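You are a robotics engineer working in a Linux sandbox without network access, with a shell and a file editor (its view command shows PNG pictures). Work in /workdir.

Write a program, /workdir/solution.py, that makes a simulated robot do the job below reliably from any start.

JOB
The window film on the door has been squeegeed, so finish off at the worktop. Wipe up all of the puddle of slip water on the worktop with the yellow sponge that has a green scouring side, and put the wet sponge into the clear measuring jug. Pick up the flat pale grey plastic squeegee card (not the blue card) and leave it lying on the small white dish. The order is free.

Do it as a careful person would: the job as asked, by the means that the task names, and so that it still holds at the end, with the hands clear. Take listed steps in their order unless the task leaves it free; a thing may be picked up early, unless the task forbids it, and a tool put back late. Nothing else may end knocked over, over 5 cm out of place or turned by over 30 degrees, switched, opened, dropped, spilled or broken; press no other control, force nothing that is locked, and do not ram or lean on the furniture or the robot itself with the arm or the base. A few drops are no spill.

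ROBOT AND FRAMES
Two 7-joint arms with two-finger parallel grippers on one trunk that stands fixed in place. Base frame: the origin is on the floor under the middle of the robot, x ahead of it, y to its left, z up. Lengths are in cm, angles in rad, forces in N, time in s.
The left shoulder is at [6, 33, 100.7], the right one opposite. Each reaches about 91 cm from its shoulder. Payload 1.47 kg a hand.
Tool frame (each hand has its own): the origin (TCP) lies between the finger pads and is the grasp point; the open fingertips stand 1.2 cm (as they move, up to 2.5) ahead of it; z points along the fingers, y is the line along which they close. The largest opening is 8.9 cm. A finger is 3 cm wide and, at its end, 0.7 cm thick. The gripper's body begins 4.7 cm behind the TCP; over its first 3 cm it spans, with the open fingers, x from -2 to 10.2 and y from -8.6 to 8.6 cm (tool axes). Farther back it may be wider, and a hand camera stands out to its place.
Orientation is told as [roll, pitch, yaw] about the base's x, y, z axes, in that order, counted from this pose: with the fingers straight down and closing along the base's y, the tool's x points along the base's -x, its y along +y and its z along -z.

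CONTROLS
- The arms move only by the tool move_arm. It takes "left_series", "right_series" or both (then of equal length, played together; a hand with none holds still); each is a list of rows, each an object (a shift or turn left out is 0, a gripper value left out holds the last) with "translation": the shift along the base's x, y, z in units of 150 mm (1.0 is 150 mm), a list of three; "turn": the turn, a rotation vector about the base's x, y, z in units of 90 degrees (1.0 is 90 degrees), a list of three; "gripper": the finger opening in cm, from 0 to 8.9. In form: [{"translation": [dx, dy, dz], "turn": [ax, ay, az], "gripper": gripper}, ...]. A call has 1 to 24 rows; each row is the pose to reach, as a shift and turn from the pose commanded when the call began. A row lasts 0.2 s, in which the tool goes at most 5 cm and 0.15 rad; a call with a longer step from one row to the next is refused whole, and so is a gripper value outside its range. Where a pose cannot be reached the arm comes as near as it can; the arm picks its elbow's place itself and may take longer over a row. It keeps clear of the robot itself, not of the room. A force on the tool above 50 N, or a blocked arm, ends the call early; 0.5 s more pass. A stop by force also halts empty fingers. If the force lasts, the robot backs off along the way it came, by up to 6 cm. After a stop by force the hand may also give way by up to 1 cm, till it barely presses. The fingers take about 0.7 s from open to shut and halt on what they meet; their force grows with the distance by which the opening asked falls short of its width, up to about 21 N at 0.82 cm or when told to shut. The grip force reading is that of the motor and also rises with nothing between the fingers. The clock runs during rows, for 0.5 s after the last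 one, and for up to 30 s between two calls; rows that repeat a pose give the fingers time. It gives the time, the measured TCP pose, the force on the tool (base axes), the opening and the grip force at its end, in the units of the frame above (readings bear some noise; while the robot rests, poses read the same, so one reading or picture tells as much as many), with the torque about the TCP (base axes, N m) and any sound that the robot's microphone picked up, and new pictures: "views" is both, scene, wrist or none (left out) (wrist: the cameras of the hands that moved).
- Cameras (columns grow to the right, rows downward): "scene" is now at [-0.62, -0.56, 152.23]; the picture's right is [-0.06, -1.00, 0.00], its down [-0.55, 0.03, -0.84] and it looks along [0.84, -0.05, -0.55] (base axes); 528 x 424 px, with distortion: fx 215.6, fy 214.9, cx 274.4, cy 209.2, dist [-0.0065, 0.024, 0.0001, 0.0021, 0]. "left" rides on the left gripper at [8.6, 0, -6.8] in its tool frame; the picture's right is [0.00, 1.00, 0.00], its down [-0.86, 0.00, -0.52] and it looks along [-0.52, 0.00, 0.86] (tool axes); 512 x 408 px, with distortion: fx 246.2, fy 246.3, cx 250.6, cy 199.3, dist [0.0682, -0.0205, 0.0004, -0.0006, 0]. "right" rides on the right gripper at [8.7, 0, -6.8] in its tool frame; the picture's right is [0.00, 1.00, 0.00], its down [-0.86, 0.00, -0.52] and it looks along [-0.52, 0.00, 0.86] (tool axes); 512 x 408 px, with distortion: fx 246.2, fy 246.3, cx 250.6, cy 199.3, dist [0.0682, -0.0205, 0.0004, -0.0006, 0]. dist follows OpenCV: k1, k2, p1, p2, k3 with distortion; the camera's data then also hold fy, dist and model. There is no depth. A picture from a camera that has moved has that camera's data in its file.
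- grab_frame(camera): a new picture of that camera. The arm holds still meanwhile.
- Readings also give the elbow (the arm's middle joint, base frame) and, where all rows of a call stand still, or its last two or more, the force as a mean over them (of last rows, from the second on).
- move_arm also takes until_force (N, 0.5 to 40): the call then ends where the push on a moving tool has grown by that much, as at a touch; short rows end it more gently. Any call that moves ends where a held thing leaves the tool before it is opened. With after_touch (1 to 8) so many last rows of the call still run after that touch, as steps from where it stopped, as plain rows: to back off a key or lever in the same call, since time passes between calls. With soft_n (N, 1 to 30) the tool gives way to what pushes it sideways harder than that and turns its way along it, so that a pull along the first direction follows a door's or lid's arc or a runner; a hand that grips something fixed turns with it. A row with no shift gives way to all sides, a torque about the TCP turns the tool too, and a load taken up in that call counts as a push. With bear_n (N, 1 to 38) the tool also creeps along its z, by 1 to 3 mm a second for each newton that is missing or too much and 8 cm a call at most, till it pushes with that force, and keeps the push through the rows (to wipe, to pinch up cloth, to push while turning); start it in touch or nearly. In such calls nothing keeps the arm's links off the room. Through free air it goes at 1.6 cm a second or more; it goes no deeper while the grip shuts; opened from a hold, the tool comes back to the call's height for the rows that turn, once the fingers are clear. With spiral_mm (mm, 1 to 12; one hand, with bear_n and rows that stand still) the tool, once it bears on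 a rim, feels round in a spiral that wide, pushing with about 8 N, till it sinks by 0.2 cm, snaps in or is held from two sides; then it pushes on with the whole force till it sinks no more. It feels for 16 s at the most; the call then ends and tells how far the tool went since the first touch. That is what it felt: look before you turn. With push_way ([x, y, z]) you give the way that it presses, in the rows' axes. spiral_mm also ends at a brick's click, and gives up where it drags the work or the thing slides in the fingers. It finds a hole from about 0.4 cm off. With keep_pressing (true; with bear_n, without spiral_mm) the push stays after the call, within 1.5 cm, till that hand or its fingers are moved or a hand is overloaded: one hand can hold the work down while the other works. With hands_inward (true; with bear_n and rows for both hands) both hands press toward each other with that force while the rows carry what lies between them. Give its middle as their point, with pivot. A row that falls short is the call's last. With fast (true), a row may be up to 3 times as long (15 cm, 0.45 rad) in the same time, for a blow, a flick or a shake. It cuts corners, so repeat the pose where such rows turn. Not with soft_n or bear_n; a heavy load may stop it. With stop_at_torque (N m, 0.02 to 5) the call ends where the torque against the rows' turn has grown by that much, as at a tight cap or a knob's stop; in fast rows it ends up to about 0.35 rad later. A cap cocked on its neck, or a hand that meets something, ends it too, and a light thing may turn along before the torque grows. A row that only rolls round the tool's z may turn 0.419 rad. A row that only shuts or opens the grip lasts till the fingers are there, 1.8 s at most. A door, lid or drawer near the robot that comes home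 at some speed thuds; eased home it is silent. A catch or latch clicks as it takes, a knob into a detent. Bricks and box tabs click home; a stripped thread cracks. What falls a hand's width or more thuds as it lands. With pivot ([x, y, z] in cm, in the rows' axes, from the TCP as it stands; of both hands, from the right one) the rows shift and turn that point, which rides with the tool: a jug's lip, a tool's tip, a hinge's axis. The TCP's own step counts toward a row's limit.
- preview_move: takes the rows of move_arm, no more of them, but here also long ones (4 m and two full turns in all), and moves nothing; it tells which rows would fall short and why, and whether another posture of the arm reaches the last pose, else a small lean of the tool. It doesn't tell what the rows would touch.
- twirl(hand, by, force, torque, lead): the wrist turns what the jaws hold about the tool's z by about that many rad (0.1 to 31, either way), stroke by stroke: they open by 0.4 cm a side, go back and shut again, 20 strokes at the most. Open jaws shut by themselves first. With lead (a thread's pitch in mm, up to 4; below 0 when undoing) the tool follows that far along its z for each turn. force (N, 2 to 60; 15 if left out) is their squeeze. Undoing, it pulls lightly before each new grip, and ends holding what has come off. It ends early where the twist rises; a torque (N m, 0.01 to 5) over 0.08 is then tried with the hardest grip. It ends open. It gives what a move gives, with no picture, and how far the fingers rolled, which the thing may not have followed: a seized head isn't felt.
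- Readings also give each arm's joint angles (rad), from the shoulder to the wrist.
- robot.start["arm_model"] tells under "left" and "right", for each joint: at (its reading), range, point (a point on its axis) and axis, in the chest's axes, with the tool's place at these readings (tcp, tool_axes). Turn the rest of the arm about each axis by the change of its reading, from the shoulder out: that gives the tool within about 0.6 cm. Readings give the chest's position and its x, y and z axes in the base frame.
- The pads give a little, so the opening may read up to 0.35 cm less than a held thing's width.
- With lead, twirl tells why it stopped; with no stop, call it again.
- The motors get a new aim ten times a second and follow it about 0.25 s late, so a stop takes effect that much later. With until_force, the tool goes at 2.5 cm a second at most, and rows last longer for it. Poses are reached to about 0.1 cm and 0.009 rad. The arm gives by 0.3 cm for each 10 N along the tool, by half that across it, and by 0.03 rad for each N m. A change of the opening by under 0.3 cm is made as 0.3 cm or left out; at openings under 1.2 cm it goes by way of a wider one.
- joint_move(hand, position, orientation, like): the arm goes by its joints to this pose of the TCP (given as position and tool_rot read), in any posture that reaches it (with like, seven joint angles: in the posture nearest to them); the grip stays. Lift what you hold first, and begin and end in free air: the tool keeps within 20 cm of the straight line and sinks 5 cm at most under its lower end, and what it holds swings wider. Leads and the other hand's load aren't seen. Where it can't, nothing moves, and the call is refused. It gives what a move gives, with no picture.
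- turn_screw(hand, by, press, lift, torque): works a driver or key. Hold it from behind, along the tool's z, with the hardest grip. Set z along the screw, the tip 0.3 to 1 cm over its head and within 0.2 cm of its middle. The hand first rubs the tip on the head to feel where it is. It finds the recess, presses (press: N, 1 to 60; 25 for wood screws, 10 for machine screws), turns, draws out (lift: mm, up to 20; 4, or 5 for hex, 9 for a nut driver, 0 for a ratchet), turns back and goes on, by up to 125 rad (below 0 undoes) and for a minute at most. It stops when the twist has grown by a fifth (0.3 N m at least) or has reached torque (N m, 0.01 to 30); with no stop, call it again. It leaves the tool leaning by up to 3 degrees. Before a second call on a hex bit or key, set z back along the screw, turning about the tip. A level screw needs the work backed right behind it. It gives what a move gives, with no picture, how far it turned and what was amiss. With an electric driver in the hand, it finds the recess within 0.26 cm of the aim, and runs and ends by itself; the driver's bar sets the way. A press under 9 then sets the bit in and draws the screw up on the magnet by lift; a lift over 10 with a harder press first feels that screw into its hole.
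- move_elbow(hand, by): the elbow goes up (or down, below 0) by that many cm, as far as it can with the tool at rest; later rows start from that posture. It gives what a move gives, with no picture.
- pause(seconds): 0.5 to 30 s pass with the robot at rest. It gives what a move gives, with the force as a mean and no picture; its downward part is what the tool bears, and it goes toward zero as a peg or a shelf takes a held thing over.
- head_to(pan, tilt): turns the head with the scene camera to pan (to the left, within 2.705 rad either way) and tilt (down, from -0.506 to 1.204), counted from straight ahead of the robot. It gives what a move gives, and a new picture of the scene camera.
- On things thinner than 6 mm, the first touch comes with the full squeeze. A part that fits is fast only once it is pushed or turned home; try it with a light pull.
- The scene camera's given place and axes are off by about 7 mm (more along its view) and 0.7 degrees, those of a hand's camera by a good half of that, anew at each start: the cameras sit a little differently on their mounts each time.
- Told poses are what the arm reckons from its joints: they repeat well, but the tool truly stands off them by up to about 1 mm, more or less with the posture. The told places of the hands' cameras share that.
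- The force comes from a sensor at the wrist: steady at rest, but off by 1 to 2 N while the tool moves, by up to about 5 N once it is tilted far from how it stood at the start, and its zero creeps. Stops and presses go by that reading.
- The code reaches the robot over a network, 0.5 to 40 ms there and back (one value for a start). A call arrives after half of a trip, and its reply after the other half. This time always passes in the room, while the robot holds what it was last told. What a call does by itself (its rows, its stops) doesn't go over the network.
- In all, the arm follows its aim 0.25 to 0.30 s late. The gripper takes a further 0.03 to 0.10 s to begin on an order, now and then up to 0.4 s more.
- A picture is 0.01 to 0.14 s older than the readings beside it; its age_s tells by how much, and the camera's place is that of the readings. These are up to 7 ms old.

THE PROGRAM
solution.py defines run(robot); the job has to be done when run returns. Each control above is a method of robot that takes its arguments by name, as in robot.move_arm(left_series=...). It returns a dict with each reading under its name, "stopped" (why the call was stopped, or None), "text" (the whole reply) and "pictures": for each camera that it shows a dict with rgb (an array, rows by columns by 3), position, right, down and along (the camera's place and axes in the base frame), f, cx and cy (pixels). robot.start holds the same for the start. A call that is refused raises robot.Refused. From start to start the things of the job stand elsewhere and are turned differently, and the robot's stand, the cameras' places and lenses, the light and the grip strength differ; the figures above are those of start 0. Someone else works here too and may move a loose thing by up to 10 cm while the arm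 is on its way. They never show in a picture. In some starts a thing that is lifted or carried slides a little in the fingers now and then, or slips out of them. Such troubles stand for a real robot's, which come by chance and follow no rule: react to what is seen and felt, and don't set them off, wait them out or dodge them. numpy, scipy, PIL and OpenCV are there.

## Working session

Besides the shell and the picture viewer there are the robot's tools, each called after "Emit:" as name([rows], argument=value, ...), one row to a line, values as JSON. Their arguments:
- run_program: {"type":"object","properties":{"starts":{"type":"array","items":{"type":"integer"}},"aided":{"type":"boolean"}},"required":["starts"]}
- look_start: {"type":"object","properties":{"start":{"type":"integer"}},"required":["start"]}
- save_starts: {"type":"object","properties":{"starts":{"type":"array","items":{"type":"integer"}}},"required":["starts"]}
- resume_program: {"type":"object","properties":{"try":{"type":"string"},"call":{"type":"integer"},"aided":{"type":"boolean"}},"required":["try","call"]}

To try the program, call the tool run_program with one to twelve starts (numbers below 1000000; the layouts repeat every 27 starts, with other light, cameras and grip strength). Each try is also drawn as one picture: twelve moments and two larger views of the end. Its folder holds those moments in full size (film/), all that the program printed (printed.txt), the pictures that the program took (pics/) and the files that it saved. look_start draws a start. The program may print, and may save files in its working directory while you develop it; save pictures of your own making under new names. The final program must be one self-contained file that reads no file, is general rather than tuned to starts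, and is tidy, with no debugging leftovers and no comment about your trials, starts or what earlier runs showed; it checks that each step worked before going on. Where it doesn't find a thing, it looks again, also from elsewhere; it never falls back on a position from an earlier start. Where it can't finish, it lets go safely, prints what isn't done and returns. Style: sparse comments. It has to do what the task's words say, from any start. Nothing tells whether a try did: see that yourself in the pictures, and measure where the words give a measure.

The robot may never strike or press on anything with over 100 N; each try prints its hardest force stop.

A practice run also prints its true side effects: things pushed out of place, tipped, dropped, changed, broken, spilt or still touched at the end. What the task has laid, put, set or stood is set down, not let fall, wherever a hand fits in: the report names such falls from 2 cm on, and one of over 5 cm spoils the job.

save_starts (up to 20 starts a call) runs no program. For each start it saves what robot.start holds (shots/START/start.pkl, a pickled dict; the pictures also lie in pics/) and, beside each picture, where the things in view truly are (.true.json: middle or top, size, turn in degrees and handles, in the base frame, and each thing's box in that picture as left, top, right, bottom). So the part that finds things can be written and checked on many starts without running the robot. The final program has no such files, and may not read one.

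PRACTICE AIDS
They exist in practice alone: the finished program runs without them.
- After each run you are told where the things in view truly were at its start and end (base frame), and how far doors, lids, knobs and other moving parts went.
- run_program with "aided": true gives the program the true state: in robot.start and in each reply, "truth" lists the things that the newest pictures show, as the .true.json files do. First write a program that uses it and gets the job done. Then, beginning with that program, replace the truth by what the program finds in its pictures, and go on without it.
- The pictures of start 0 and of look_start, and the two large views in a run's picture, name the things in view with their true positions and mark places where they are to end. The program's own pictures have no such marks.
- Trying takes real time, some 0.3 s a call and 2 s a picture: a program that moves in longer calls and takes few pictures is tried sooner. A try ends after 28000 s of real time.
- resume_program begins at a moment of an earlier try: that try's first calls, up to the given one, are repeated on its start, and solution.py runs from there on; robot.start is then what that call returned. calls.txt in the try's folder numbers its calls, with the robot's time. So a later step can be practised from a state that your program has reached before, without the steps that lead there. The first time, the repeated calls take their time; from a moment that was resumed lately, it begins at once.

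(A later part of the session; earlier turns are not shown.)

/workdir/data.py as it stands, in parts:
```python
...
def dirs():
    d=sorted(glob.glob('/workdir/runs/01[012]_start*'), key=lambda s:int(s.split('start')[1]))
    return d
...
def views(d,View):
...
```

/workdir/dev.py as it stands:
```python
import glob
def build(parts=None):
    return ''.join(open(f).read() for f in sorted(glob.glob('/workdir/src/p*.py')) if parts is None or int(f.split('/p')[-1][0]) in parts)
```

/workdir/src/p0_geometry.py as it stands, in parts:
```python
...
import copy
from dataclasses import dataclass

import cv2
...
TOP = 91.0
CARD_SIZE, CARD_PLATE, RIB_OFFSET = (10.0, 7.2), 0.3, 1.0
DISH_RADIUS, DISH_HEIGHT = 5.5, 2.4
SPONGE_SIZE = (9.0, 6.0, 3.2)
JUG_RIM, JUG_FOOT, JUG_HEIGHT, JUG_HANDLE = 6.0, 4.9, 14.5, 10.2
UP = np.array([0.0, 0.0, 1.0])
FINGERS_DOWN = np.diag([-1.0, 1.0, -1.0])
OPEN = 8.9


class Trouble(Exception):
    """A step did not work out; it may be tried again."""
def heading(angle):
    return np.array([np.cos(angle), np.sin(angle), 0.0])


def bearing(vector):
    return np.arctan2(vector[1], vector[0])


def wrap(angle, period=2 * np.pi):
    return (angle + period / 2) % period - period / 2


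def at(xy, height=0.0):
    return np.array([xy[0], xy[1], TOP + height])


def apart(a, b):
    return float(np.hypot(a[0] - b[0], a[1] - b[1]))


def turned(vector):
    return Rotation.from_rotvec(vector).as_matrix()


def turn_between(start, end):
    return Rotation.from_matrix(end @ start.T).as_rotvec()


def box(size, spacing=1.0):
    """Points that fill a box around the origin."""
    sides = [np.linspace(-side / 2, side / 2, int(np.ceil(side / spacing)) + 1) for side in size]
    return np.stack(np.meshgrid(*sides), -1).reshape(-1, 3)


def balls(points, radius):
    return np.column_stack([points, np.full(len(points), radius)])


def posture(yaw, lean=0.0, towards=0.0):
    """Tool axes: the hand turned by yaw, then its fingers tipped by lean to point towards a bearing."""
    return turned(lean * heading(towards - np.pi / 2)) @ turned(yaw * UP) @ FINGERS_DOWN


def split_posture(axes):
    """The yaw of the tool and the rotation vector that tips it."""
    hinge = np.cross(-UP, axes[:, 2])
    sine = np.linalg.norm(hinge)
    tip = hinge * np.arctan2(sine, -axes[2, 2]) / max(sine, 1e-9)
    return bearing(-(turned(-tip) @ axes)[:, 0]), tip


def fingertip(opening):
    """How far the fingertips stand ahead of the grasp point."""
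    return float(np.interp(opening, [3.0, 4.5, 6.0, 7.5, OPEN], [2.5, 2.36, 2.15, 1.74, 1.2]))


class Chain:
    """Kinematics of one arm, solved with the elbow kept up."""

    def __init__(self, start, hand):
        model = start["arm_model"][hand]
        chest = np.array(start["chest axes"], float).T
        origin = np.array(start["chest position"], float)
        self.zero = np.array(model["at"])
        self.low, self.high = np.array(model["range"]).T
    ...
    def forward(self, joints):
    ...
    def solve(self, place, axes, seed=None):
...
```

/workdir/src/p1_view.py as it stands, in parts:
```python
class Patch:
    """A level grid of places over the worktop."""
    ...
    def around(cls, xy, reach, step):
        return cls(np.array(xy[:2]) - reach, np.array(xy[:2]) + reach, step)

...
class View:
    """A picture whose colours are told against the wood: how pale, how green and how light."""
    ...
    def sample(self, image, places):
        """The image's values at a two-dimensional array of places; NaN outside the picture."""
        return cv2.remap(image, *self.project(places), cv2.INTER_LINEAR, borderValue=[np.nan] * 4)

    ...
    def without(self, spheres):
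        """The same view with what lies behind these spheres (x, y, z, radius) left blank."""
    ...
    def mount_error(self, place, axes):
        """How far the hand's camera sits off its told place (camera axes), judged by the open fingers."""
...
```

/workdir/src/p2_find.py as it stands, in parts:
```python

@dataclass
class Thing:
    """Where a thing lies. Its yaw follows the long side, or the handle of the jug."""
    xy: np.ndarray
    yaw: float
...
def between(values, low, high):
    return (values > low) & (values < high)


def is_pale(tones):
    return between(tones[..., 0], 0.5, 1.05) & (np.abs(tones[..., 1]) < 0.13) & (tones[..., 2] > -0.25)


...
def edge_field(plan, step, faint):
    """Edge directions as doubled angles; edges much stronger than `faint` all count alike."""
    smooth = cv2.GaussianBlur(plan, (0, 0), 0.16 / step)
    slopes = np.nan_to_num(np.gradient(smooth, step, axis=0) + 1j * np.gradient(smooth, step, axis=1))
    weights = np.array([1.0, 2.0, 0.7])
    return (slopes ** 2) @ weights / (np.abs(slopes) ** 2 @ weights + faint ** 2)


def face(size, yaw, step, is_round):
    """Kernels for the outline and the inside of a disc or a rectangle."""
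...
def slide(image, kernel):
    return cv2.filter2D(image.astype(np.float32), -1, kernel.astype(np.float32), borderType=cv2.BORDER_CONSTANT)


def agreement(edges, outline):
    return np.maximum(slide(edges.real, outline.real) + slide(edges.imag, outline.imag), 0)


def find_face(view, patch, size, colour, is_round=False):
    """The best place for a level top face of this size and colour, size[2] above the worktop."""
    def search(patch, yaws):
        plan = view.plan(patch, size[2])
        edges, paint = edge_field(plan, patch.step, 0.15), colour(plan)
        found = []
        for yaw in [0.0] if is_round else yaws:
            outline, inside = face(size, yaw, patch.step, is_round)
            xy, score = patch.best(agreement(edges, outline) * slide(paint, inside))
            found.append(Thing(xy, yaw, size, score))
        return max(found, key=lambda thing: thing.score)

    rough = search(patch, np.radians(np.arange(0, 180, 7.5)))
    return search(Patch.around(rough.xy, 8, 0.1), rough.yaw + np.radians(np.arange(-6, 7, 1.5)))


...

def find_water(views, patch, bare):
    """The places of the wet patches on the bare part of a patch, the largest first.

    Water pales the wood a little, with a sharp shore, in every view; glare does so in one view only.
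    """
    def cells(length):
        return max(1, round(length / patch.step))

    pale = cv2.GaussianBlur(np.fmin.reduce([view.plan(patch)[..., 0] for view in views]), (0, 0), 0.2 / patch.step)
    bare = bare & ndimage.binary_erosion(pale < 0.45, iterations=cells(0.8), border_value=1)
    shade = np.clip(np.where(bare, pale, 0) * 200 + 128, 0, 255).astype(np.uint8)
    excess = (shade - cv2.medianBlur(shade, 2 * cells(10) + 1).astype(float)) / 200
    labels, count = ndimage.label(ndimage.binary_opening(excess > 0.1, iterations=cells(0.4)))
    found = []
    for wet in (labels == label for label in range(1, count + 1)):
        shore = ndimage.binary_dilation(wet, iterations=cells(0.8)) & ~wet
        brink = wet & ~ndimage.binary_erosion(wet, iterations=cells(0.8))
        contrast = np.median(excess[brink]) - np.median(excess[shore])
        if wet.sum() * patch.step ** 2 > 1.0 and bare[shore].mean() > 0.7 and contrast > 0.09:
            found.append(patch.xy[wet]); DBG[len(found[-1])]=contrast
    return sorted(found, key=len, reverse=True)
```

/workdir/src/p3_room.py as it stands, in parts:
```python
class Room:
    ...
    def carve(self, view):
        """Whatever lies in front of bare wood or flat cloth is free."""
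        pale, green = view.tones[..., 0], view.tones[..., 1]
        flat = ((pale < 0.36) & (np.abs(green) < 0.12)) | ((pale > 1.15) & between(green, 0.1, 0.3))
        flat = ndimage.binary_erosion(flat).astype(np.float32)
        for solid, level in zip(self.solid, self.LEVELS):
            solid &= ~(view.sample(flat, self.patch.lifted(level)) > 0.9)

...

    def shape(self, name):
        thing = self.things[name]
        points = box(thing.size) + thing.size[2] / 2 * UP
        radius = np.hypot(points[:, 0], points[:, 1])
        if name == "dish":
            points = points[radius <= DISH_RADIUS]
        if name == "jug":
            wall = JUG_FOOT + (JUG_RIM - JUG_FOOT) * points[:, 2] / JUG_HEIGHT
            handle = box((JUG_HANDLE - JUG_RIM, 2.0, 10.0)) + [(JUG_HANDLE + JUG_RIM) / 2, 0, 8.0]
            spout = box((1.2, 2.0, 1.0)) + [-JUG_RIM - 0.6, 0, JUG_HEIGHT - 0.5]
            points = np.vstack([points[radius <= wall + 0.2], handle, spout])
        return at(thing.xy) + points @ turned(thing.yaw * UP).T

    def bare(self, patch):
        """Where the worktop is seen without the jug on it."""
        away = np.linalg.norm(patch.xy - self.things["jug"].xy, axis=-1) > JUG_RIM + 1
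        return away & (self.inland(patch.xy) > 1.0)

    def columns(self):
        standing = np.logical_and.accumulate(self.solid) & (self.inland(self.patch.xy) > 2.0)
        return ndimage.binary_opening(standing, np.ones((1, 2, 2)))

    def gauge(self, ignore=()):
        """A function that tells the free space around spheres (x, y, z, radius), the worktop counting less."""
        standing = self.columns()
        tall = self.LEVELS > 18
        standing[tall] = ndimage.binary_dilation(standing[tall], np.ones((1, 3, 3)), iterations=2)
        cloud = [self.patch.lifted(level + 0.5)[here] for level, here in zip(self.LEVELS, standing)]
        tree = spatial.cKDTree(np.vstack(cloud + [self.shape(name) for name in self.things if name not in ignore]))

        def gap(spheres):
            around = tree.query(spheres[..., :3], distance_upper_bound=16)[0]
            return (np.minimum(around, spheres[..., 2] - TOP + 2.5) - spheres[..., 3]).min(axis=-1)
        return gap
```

View /workdir/view/a.png

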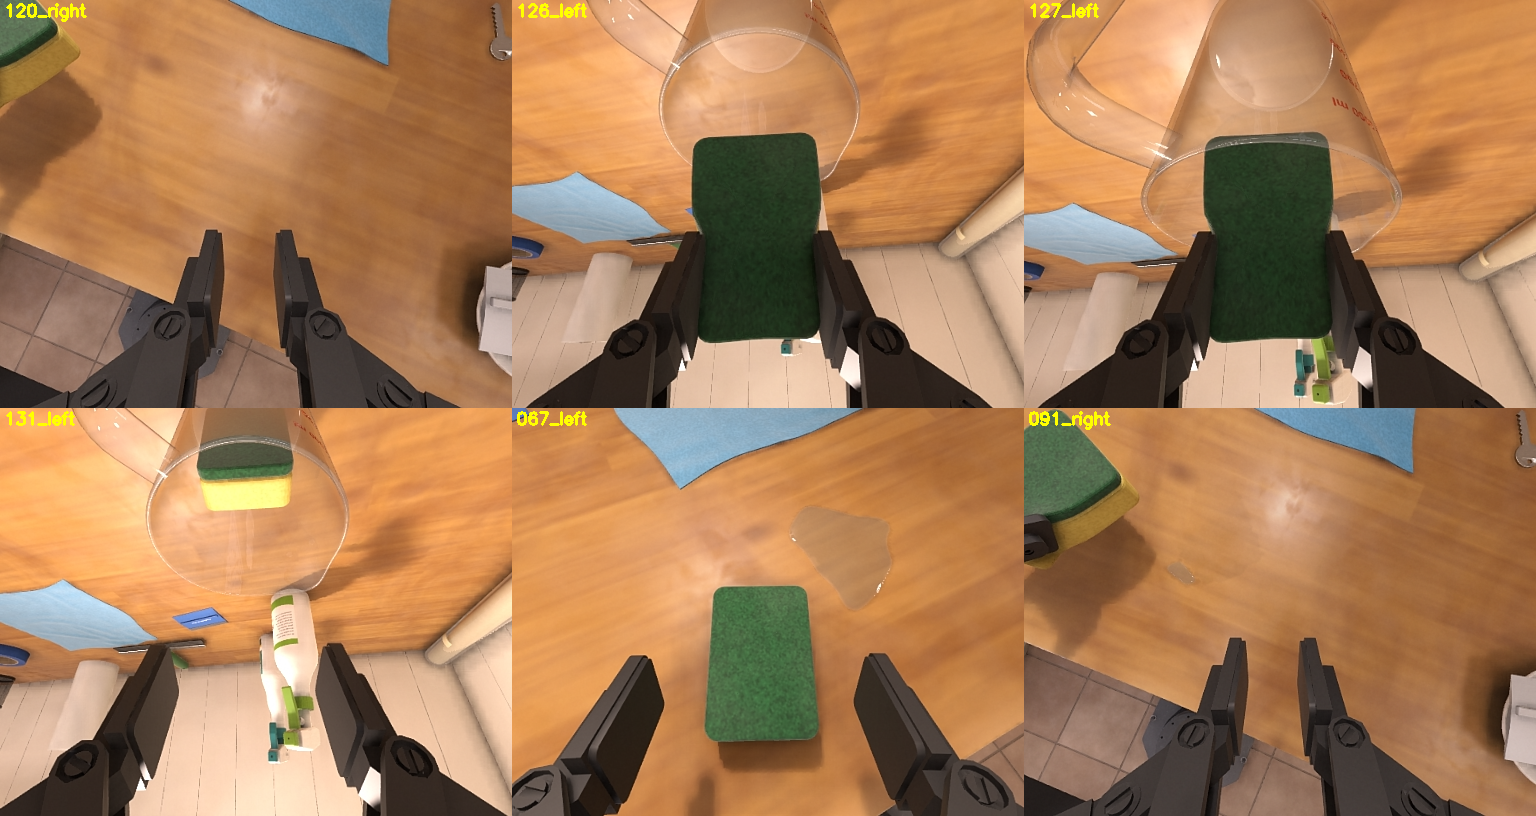

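```bash
cd /workdir && python3 - <<'E'
s=open('src/p0_geometry.py').read()
s=s.replace('''CARD_SIZE, CARD_PLATE, RIB_OFFSET = (10.0, 7.2), 0.3, 1.0''','''CARD_SIZE, RIB_OFFSET = (10.0, 7.2, 0.3), 1.0''')
s=s.replace('''OPEN = 8.9
''','''LENS = np.array([8.6, 0.0, -6.8])
OPEN = 8.9
''')
s=s.replace("from dataclasses import dataclass\n","from dataclasses import dataclass, replace\nfrom itertools import product\n")
s=s.replace('''class Chain:''','''def hand_shape(opening):
    """Spheres (x, y, z, radius in the tool frame) that cover fingers, linkage, body, camera and wrist."""
    half, tip = opening / 2, fingertip(opening)
    linkage = np.linspace([half + 0.9, tip - 4.9], [5.2 + 0.28 * opening, -5.4], 4)
    side = [[x, half + 0.35, z, 0.45] for x in (-1, 0, 1) for z in np.linspace(tip - 0.45, tip - 4, 4)]
    side += [[x, y, z, 0.9] for x in (-0.9, 0.9) for y, z in linkage]
    side += [[0, 4.6, -7.0, 2.0], [0, 1.7, -6.7, 2.0], [8.7, 0.8, -8.1, 2.3]]
    side += [[0, 1.4, z, 3.8] for z in (-10.5, -13.5, -16.5)]
    middle = [[5.3, 0, -9.5, 1.8], [-4.4, 0, -9.3, 1.9], [-4.4, 0, -11.3, 1.9], [0, 0, -20, 4.5], [0, 0, -25, 5.0]]
    return np.vstack([side, np.array(side) * [1, -1, 1, 1], middle])


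def placed(spheres, pose):
    return np.column_stack([pose[0] + spheres[:, :3] @ pose[1].T, spheres[:, 3]])


def raised(pose, height):
    return pose[0] + height * UP, pose[1]


class Chain:''')
open('src/p0_geometry.py','w').write(s)

s=open('src/p2_find.py').read()
s=s.replace("; DBG[len(found[-1])]=contrast","")
a=s.index('def find_face'); b=s.index('def find_water')
s=s[:a]+'''def outline_match(edges, outline):
    """The share of an outline's visible part that lies on edges running its way."""
    along = slide(edges.real, outline.real) + slide(edges.imag, outline.imag)
    return np.maximum(along, 0) / np.maximum(slide(edges != 0, np.abs(outline)), LEAST_VISIBLE)


def find_face(view, patch, size, colour, is_round=False):
    """The best place for a level top face of this size and colour, size[2] above the worktop."""
    def search(patch, yaws):
        plan = view.plan(patch, size[2])
        edges, paint, seen = edge_field(plan, patch.step, 0.15), colour(plan), np.isfinite(plan[..., 0])
        found = []
        for yaw in [0.0] if is_round else yaws:
            outline, inside = face(size, yaw, patch.step, is_round)
            filled = slide(paint, inside) / np.maximum(slide(seen, inside), LEAST_VISIBLE / 3)
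            xy, score = patch.best(outline_match(edges, outline) * filled)
            found.append(Thing(xy, yaw, size, score))
        return max(found, key=lambda thing: thing.score)

    rough = search(patch, np.radians(np.arange(0, 180, 7.5)))
    return search(Patch.around(rough.xy, 8, 0.1), rough.yaw + np.radians(np.arange(-6, 7, 1.5)))


def best(things):
    return max(things, key=lambda thing: thing.score)


def find_dish(view, patch):
    return find_face(view, patch, (2 * DISH_RADIUS, 2 * DISH_RADIUS, DISH_HEIGHT - 0.1), is_white, is_round=True)


def find_card(view, patch):
    """The card on the worktop or on the dish, its yaw turned so that the rib lies to its left."""
    card = best(find_face(view, patch, (*CARD_SIZE[:2], CARD_SIZE[2] + lift), is_grey) for lift in (0, DISH_HEIGHT))
    along, across = heading(card.yaw), heading(card.yaw + np.pi / 2)
    ends = at(card.xy, card.size[2] + 0.2) + np.r_[-4.4:-3.3:0.2, 3.4:4.5:0.2][:, None] * along

    def relief(side):
        offsets = side * RIB_OFFSET + np.linspace(-0.8, 0.8, 17)
        light = view.sample(view.tones, ends + offsets[:, None, None] * across)[..., 2]
        return np.abs(np.diff(np.median(np.nan_to_num(light), axis=1), 2)).sum()

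    return card if relief(1) > relief(-1) else replace(card, yaw=card.yaw + np.pi)


def find_sponge(view, patch):
    length, width, height = SPONGE_SIZE
    flat = find_face(view, patch, SPONGE_SIZE, is_sponge)
    if flat.score > 0.8:
        return flat
    return best([flat] + [find_face(view, patch, size, is_sponge)
                          for size in ((length, height, width), (width, height, length))])


def find_jug(view, patch):
    """The clear jug shows as two faint rings, rim and floor, and its handle as a paler bar."""
    def ring(patch, radius, height):
        outline, _ = face((2 * radius, 2 * radius), 0.0, patch.step, True)
        return outline_match(edge_field(view.plan(patch, height), patch.step, 0.08), outline)

    def search(patch):
        return patch.best(ring(patch, JUG_RIM - 0.15, JUG_HEIGHT - 0.1) ** 0.6 * ring(patch, JUG_FOOT - 0.1, 0.5) ** 0.4)

    xy, score = search(Patch.around(search(patch)[0], 8, 0.1))
    yaws = np.radians(np.arange(0, 360, 5))
    bars = np.linspace(JUG_RIM + 1.2, JUG_HANDLE - 1, 8)

    def paleness(side):
        places = [at(xy, JUG_HEIGHT - 2.2) + bars[:, None] * heading(yaw) + side * heading(yaw + np.pi / 2) for yaw in yaws]
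        return view.sample(view.tones, np.array(places))[..., 0]

    contrast = sum(np.clip(np.nan_to_num(paleness(0) - paleness(side)), -0.1, 0.2).mean(axis=1) for side in (1.8, -1.8))
    return Thing(xy, yaws[contrast.argmax()], (2 * JUG_RIM, 2 * JUG_RIM, JUG_HEIGHT), score)


'''+s[b:]
a=s.index('def agreement'); b=s.index('def outline_match')
s=s[:a]+s[b:]
s=s.replace('''def is_pale(tones):
    return between(tones[..., 0], 0.5, 1.05) & (np.abs(tones[..., 1]) < 0.13) & (tones[..., 2] > -0.25)
''','''def is_grey(tones):
    return between(tones[..., 0], 0.5, 1.05) & (np.abs(tones[..., 1]) < 0.13) & (tones[..., 2] > -0.3)


def is_white(tones):
    return is_grey(tones) & (tones[..., 2] > -0.1)
''')
s+='''

FINDERS = {"card": find_card, "dish": find_dish, "sponge": find_sponge, "jug": find_jug}
'''
s=s.replace('''

@dataclass
class Thing''','''

@dataclass
class Thing''',1)
open('src/p2_find.py','w').write(s)
s=open('src/p0_geometry.py').read()
s=s.replace("OPEN = 8.9\n","OPEN = 8.9\nLEAST_VISIBLE, LEAST_SCORE = 0.4, 0.55\n")
open('src/p0_geometry.py','w').write(s)

s=open('src/p3_room.py').read()
a=s.index('    def shape(self'); b=s.index('    def bare(self')
s=s[:a]+'''    def shape(self, name):
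        thing = self.things[name]
        points = box(thing.size) + thing.size[2] / 2 * UP
        if name == "dish":
            points = points[np.hypot(points[:, 0], points[:, 1]) <= DISH_RADIUS + 0.1]
        if name == "jug":
            wall = [np.linspace(JUG_FOOT * heading(a), JUG_RIM * heading(a) + JUG_HEIGHT * UP, 20)
                    for a in np.arange(0, 2 * np.pi, 0.1)]
            handle = box((JUG_HANDLE - JUG_RIM, 2.0, 10.0)) + [(JUG_HANDLE + JUG_RIM) / 2, 0, 8.0]
            spout = box((1.0, 2.0, 1.0)) + [-JUG_RIM - 0.7, 0, JUG_HEIGHT - 0.5]
            points = np.vstack(wall + [handle, spout])
        return at(thing.xy) + points @ turned(thing.yaw * UP).T

'''+s[b:]
s=s.replace('''        standing = self.columns()
        tall = self.LEVELS > 18
        standing[tall] = ndimage.binary_dilation(standing[tall], np.ones((1, 3, 3)), iterations=2)
''','''        standing = ndimage.binary_dilation(self.columns())
        tall = self.LEVELS > 18
        standing[tall] = ndimage.binary_dilation(standing[tall], np.ones((1, 3, 3)))
''')
open('src/p3_room.py','w').write(s)
E
cat > src/p4_arm.py <<'E'


class Arm:
    """One arm with its hand and camera. A pose is a pair of the tool's place and axes."""

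    def __init__(self, robot, hand, room):
        self.robot, self.hand, self.room = robot, hand, room
        self.chain = Chain(robot.start, hand)
        self.load = None
        self.pose = None
        self.read(robot.start)
        self.mount_error = np.zeros(3)

    def read(self, reply, aim=None):
        """Takes in a reply; tells whether the tool has come to the pose aimed at."""
        place = np.array(reply[self.hand + "_position"], float)
        axes = Rotation.from_euler("xyz", reply[self.hand + "_tool_rot"]).as_matrix() @ FINGERS_DOWN
        self.measured = place, axes
        self.opening, self.squeeze = reply[self.hand + "_opening"], reply[self.hand + "_grasp_force"]
        self.joints = np.array(reply[self.hand + "_joint angles"], float)
        arrived = (aim is not None and not reply["stopped"] and np.linalg.norm(aim[0] - place) < 1.0
                   and np.linalg.norm(turn_between(axes, aim[1])) < 0.08)
        self.pose = aim if arrived else self.measured
        return arrived

    def spheres(self, opening=None):
        hand = hand_shape(self.opening if opening is None else opening)
        return hand if self.load is None else np.vstack([hand, self.load])

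    def look(self):
        view = View(self.robot.grab_frame(camera=self.hand)["pictures"][self.hand])
        view.origin = view.origin + self.mount_error @ view.axes
        self.room.carve(view)
        return view.without(placed(self.spheres(), self.measured))

    def calibrate(self):
        view = View(self.robot.grab_frame(camera=self.hand)["pictures"][self.hand])
        self.mount_error = view.mount_error(*self.measured)

    def twist(self, pose):
        """The turn of the wrist away from where the camera faces outward; it cannot pass half a turn."""
        outward = bearing(pose[0] - 25 * pose[1][:, 2] - self.chain.shoulder)
        return wrap(split_posture(pose[1])[0] - outward - np.pi), outward

    def blend(self, start, end, step, turn=0.12):
        (yaw, tip), (_, last_tip) = split_posture(start[1]), split_posture(end[1])
        (twist, outward), (last_twist, last_outward) = self.twist(start), self.twist(end)
        swing = last_twist - twist + last_outward - outward
        count = max(np.linalg.norm(end[0] - start[0]) / step, np.hypot(swing, np.linalg.norm(last_tip - tip)) / turn)
        return [(start[0] + t * (end[0] - start[0]), turned(tip + t * (last_tip - tip)) @ posture(yaw + t * swing))
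                for t in np.linspace(0, 1, int(count) + 2)[1:]]

    def links(self, joints):
        points = self.chain.forward(joints)[2]
        return balls(np.linspace(points[3], points[5], 8), 6.0)

    def clearance(self, poses, gap, spheres, least):
        """The least free space at these poses; -inf where it is under `least` or a pose is out of reach."""
        free = gap(np.array([placed(spheres, pose) for pose in poses])).min()
        joints = None
        for pose in poses:
            joints = self.chain.solve(*pose, joints) if free >= least else None
            if joints is None:
                return -np.inf
            free = min(free, gap(self.links(joints)))
        return free if free >= least else -np.inf

    def routes(self, goal):
        """Lists of waypoints: the straight way, then detours from short and low to long and high."""
        start = self.pose
        random = np.random.default_rng(0)
        found = [[start, goal]]
        for number in range(400):
            level = min(start[0][2], goal[0][2]) + random.uniform(0, 1) ** 2 * 32
            spread = random.choice([0, 6, 14])
            vias = []
            for place, axes in (start, goal):
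                inward = -heading(bearing(place - self.chain.shoulder))
                shift = random.normal(0, 0.6 * spread, 3) * [1, 1, 0] + random.uniform(0, spread) * inward
                vias.append((np.array([*place[:2], max(place[2], level)]) + shift, axes))
            found.append([start] + [vias, vias[:1], vias[1:]][number % 3] + [goal])
        return sorted(found, key=lambda way: np.linalg.norm(np.diff([p for p, _ in way], axis=0), axis=1).sum())

    def plan(self, goal, ignore):
        gap, spheres = self.room.gauge(ignore), self.spheres()
        ends = [(place, gap(placed(spheres, (place, axes))) - 0.3) for place, axes in (self.pose, goal)]
        routes = self.routes(goal)
        for margin in (3.0, 1.2):
            for way in routes:
                poses = [pose for a, b in zip(way, way[1:]) for pose in self.blend(a, b, 2.5)]
                needs = np.array([min(margin, *(free + 0.15 * np.linalg.norm(place - end) for end, free in ends))
                                  for place, _ in poses])
                joints = self.chain.solve(*self.pose)
                if (gap(np.array([placed(spheres, pose) for pose in poses])) < needs).any():
                    continue
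                for pose, need in zip(poses, needs):
                    joints = self.chain.solve(*pose, joints)
                    if joints is None or gap(self.links(joints)) < min(need, 1.5):
                        break
                else:
                    return poses
        raise Trouble("no free way")

    def follow(self, poses, touch=None, grip=None):
        """Moves through the poses. With `touch` (N) it stops at a touch and tells whether it did."""
        for first in range(0, len(poses), 22):
            part = poses[first:first + 22]
            rows = [{"translation": ((place - self.pose[0]) / 15).tolist(),
                     "turn": (turn_between(self.pose[1], axes) / (np.pi / 2)).tolist()} for place, axes in part + part[-1:]]
            if grip is not None:
                rows[0]["gripper"] = float(grip)
            guard = {} if touch is None else {"until_force": touch}
            reply = self.robot.move_arm(**{self.hand + "_series": rows}, **guard)
            if self.read(reply, part[-1]):
                continue
            reason = reply["stopped"] or "the arm fell short"
            if "left the tool" in reason:
                self.load = None
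            elif touch is not None and "force" in reason:
                return True
            raise Trouble(reason)
        return False

    def straight(self, goal, step=1.5, **options):
        return self.follow(self.blend(self.pose, goal, step), **options)

    def travel(self, goal, ignore=()):
        self.follow(self.plan(goal, ignore))
        natural = self.chain.solve(*goal)
        if natural is not None and abs(self.joints[2] - natural[2]) > 0.35:
            rise = self.chain.forward(natural)[2][3, 2] - self.chain.forward(self.joints)[2][3, 2]
            if rise > 1.0:
                self.read(self.robot.move_elbow(hand=self.hand, by=float(rise)), goal)

    def swing_to(self, goal):
        """Goes by the joints; for open air only."""
        angles = Rotation.from_matrix(goal[1] @ FINGERS_DOWN).as_euler("xyz")
        self.read(self.robot.joint_move(hand=self.hand, position=goal[0].tolist(), orientation=angles.tolist(),
                                        like=self.chain.solve(*goal).tolist()), goal)

    def grip(self, opening):
        self.read(self.robot.move_arm(**{self.hand + "_series": [{"gripper": float(opening)}] * 3}), self.pose)

    def station(self):
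        side = np.sign(self.chain.shoulder[1])
        return at((50, 28.5 * side), 38), posture(np.pi - 0.1 * side, 0.75, -0.1 * side)

    def look_poses(self, xy, height, swings=(0.0,)):
        """Free poses from which the camera looks down on a place."""
        gap = self.room.gauge()
        for swing, rise in product(swings, (0, 8)):
            towards = bearing(at(xy) - self.chain.shoulder) + swing
            for lean in (0.6, 0.75, 0.9, 1.05):
                axes = posture(towards + np.pi, lean, towards)
                eye = at(xy, height + rise) - heading(towards) * (height + rise) * (np.tan(lean - 0.54) + 0.1)
                pose = eye - axes @ LENS, axes
                if self.clearance([pose], gap, self.spheres(), 3.5) > 0:
                    yield pose
                    break
E
cat > t6.py <<'E'
import dev, data, mont, time
exec(dev.build((0,1,2,3)))
BENCH=Patch((42,-72),(98,66),0.3)
worst={}
for d in data.dirs():
    V,th,p=data.views(d,View)
    T={'card':th['plastic card']['centre'],'dish':th['key dish']['centre'],'sponge':th['sponge']['centre'],'jug':th['measuring jug']['axis']}
    for t in ('left','right'):
        v=V[t]; Rt=v.axes.T@data.camR; v=v.without(placed(hand_shape(8.9),(v.origin-Rt@LENS,Rt)))
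        for n in T:
            t0=time.time(); f=FINDERS[n](v,BENCH); e=apart(f.xy,T[n])
            worst.setdefault((t,n,e<1.5),[]).append((round(f.score,2),d[-2:],round(e,1),f.size[2],round(time.time()-t0,1)))
for k,v in sorted(worst.items()):
    v.sort(reverse=not k[2]); print(k,len(v),v[:4])
cv2.imwrite('view/a.png',np.where(np.isnan(v.tones[...,:1]),p['right']['rgb']//2+[0,100,0],p['right']['rgb'])[:,:,::-1].astype('u1')) if 0 else None
E
time python3 t6.py
```

```text
('left', 'card', False) 10 [(0.58, '33', 17.7, 2.6999999999999997, 1.1), (0.54, '50', 77.6, 2.6999999999999997, 1.1), (0.53, '38', 104.4, 2.6999999999999997, 1.0), (0.51, '49', 93.8, 2.6999999999999997, 1.1)]
('left', 'card', True) 17 [(0.6, '46', 1.2, 0.3, 1.0), (0.79, '40', 0.4, 0.3, 1.1), (0.85, '51', 0.7, 0.3, 1.0), (0.91, '39', 0.4, 0.3, 1.1)]
('left', 'dish', False) 21 [(0.59, '43', 101.2, 2.3, 0.0), (0.59, '42', 101.0, 2.3, 0.0), (0.57, '35', 28.3, 2.3, 0.0), (0.54, '41', 20.5, 2.3, 0.0)]
('left', 'dish', True) 6 [(0.62, '40', 0.6, 2.3, 0.0), (0.97, '53', 0.5, 2.3, 0.0), (0.99, '33', 0.6, 2.3, 0.0), (0.99, '39', 0.4, 2.3, 0.0)]
('left', 'jug', True) 27 [(0.62, '46', 0.5, 14.5, 0.1), (0.63, '51', 0.8, 14.5, 0.1), (0.64, '42', 0.2, 14.5, 0.1), (0.64, '53', 0.3, 14.5, 0.1)]
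('left', 'sponge', True) 27 [(0.84, '39', 0.3, 3.2, 0.5), (0.87, '37', 0.2, 3.2, 0.5), (0.88, '27', 0.4, 3.2, 0.7), (0.88, '28', 0.5, 3.2, 0.6)]
('right', 'card', True) 27 [(0.89, '36', 0.2, 0.3, 1.1), (0.9, '47', 0.5, 0.3, 1.1), (0.91, '31', 0.3, 0.3, 1.2), (0.91, '34', 0.2, 0.3, 1.1)]
('right', 'dish', True) 27 [(0.97, '48', 0.1, 2.3, 0.0), (0.98, '31', 0.2, 2.3, 0.0), (0.98, '33', 0.2, 2.3, 0.0), (0.98, '39', 0.4, 2.3, 0.0)]
('right', 'jug', False) 27 [(0.45, '43', 88.6, 14.5, 0.1), (0.44, '53', 63.5, 14.5, 0.1), (0.42, '41', 29.7, 14.5, 0.1), (0.42, '28', 32.6, 14.5, 0.1)]
('right', 'sponge', False) 6 [(0.85, '35', 10.4, 9.0, 1.5), (0.82, '53', 9.0, 9.0, 1.5), (0.7, '43', 102.6, 6.0, 1.6), (0.7, '40', 93.8, 6.0, 1.5)]
('right', 'sponge', True) 21 [(0.85, '42', 0.3, 3.2, 0.5), (0.85, '52', 0.8, 3.2, 0.5), (0.88, '27', 0.4, 3.2, 0.7), (0.88, '28', 0.4, 3.2, 0.6)]
real	1m48.155s
user	1m47.505s
sys	0m0.867s
```

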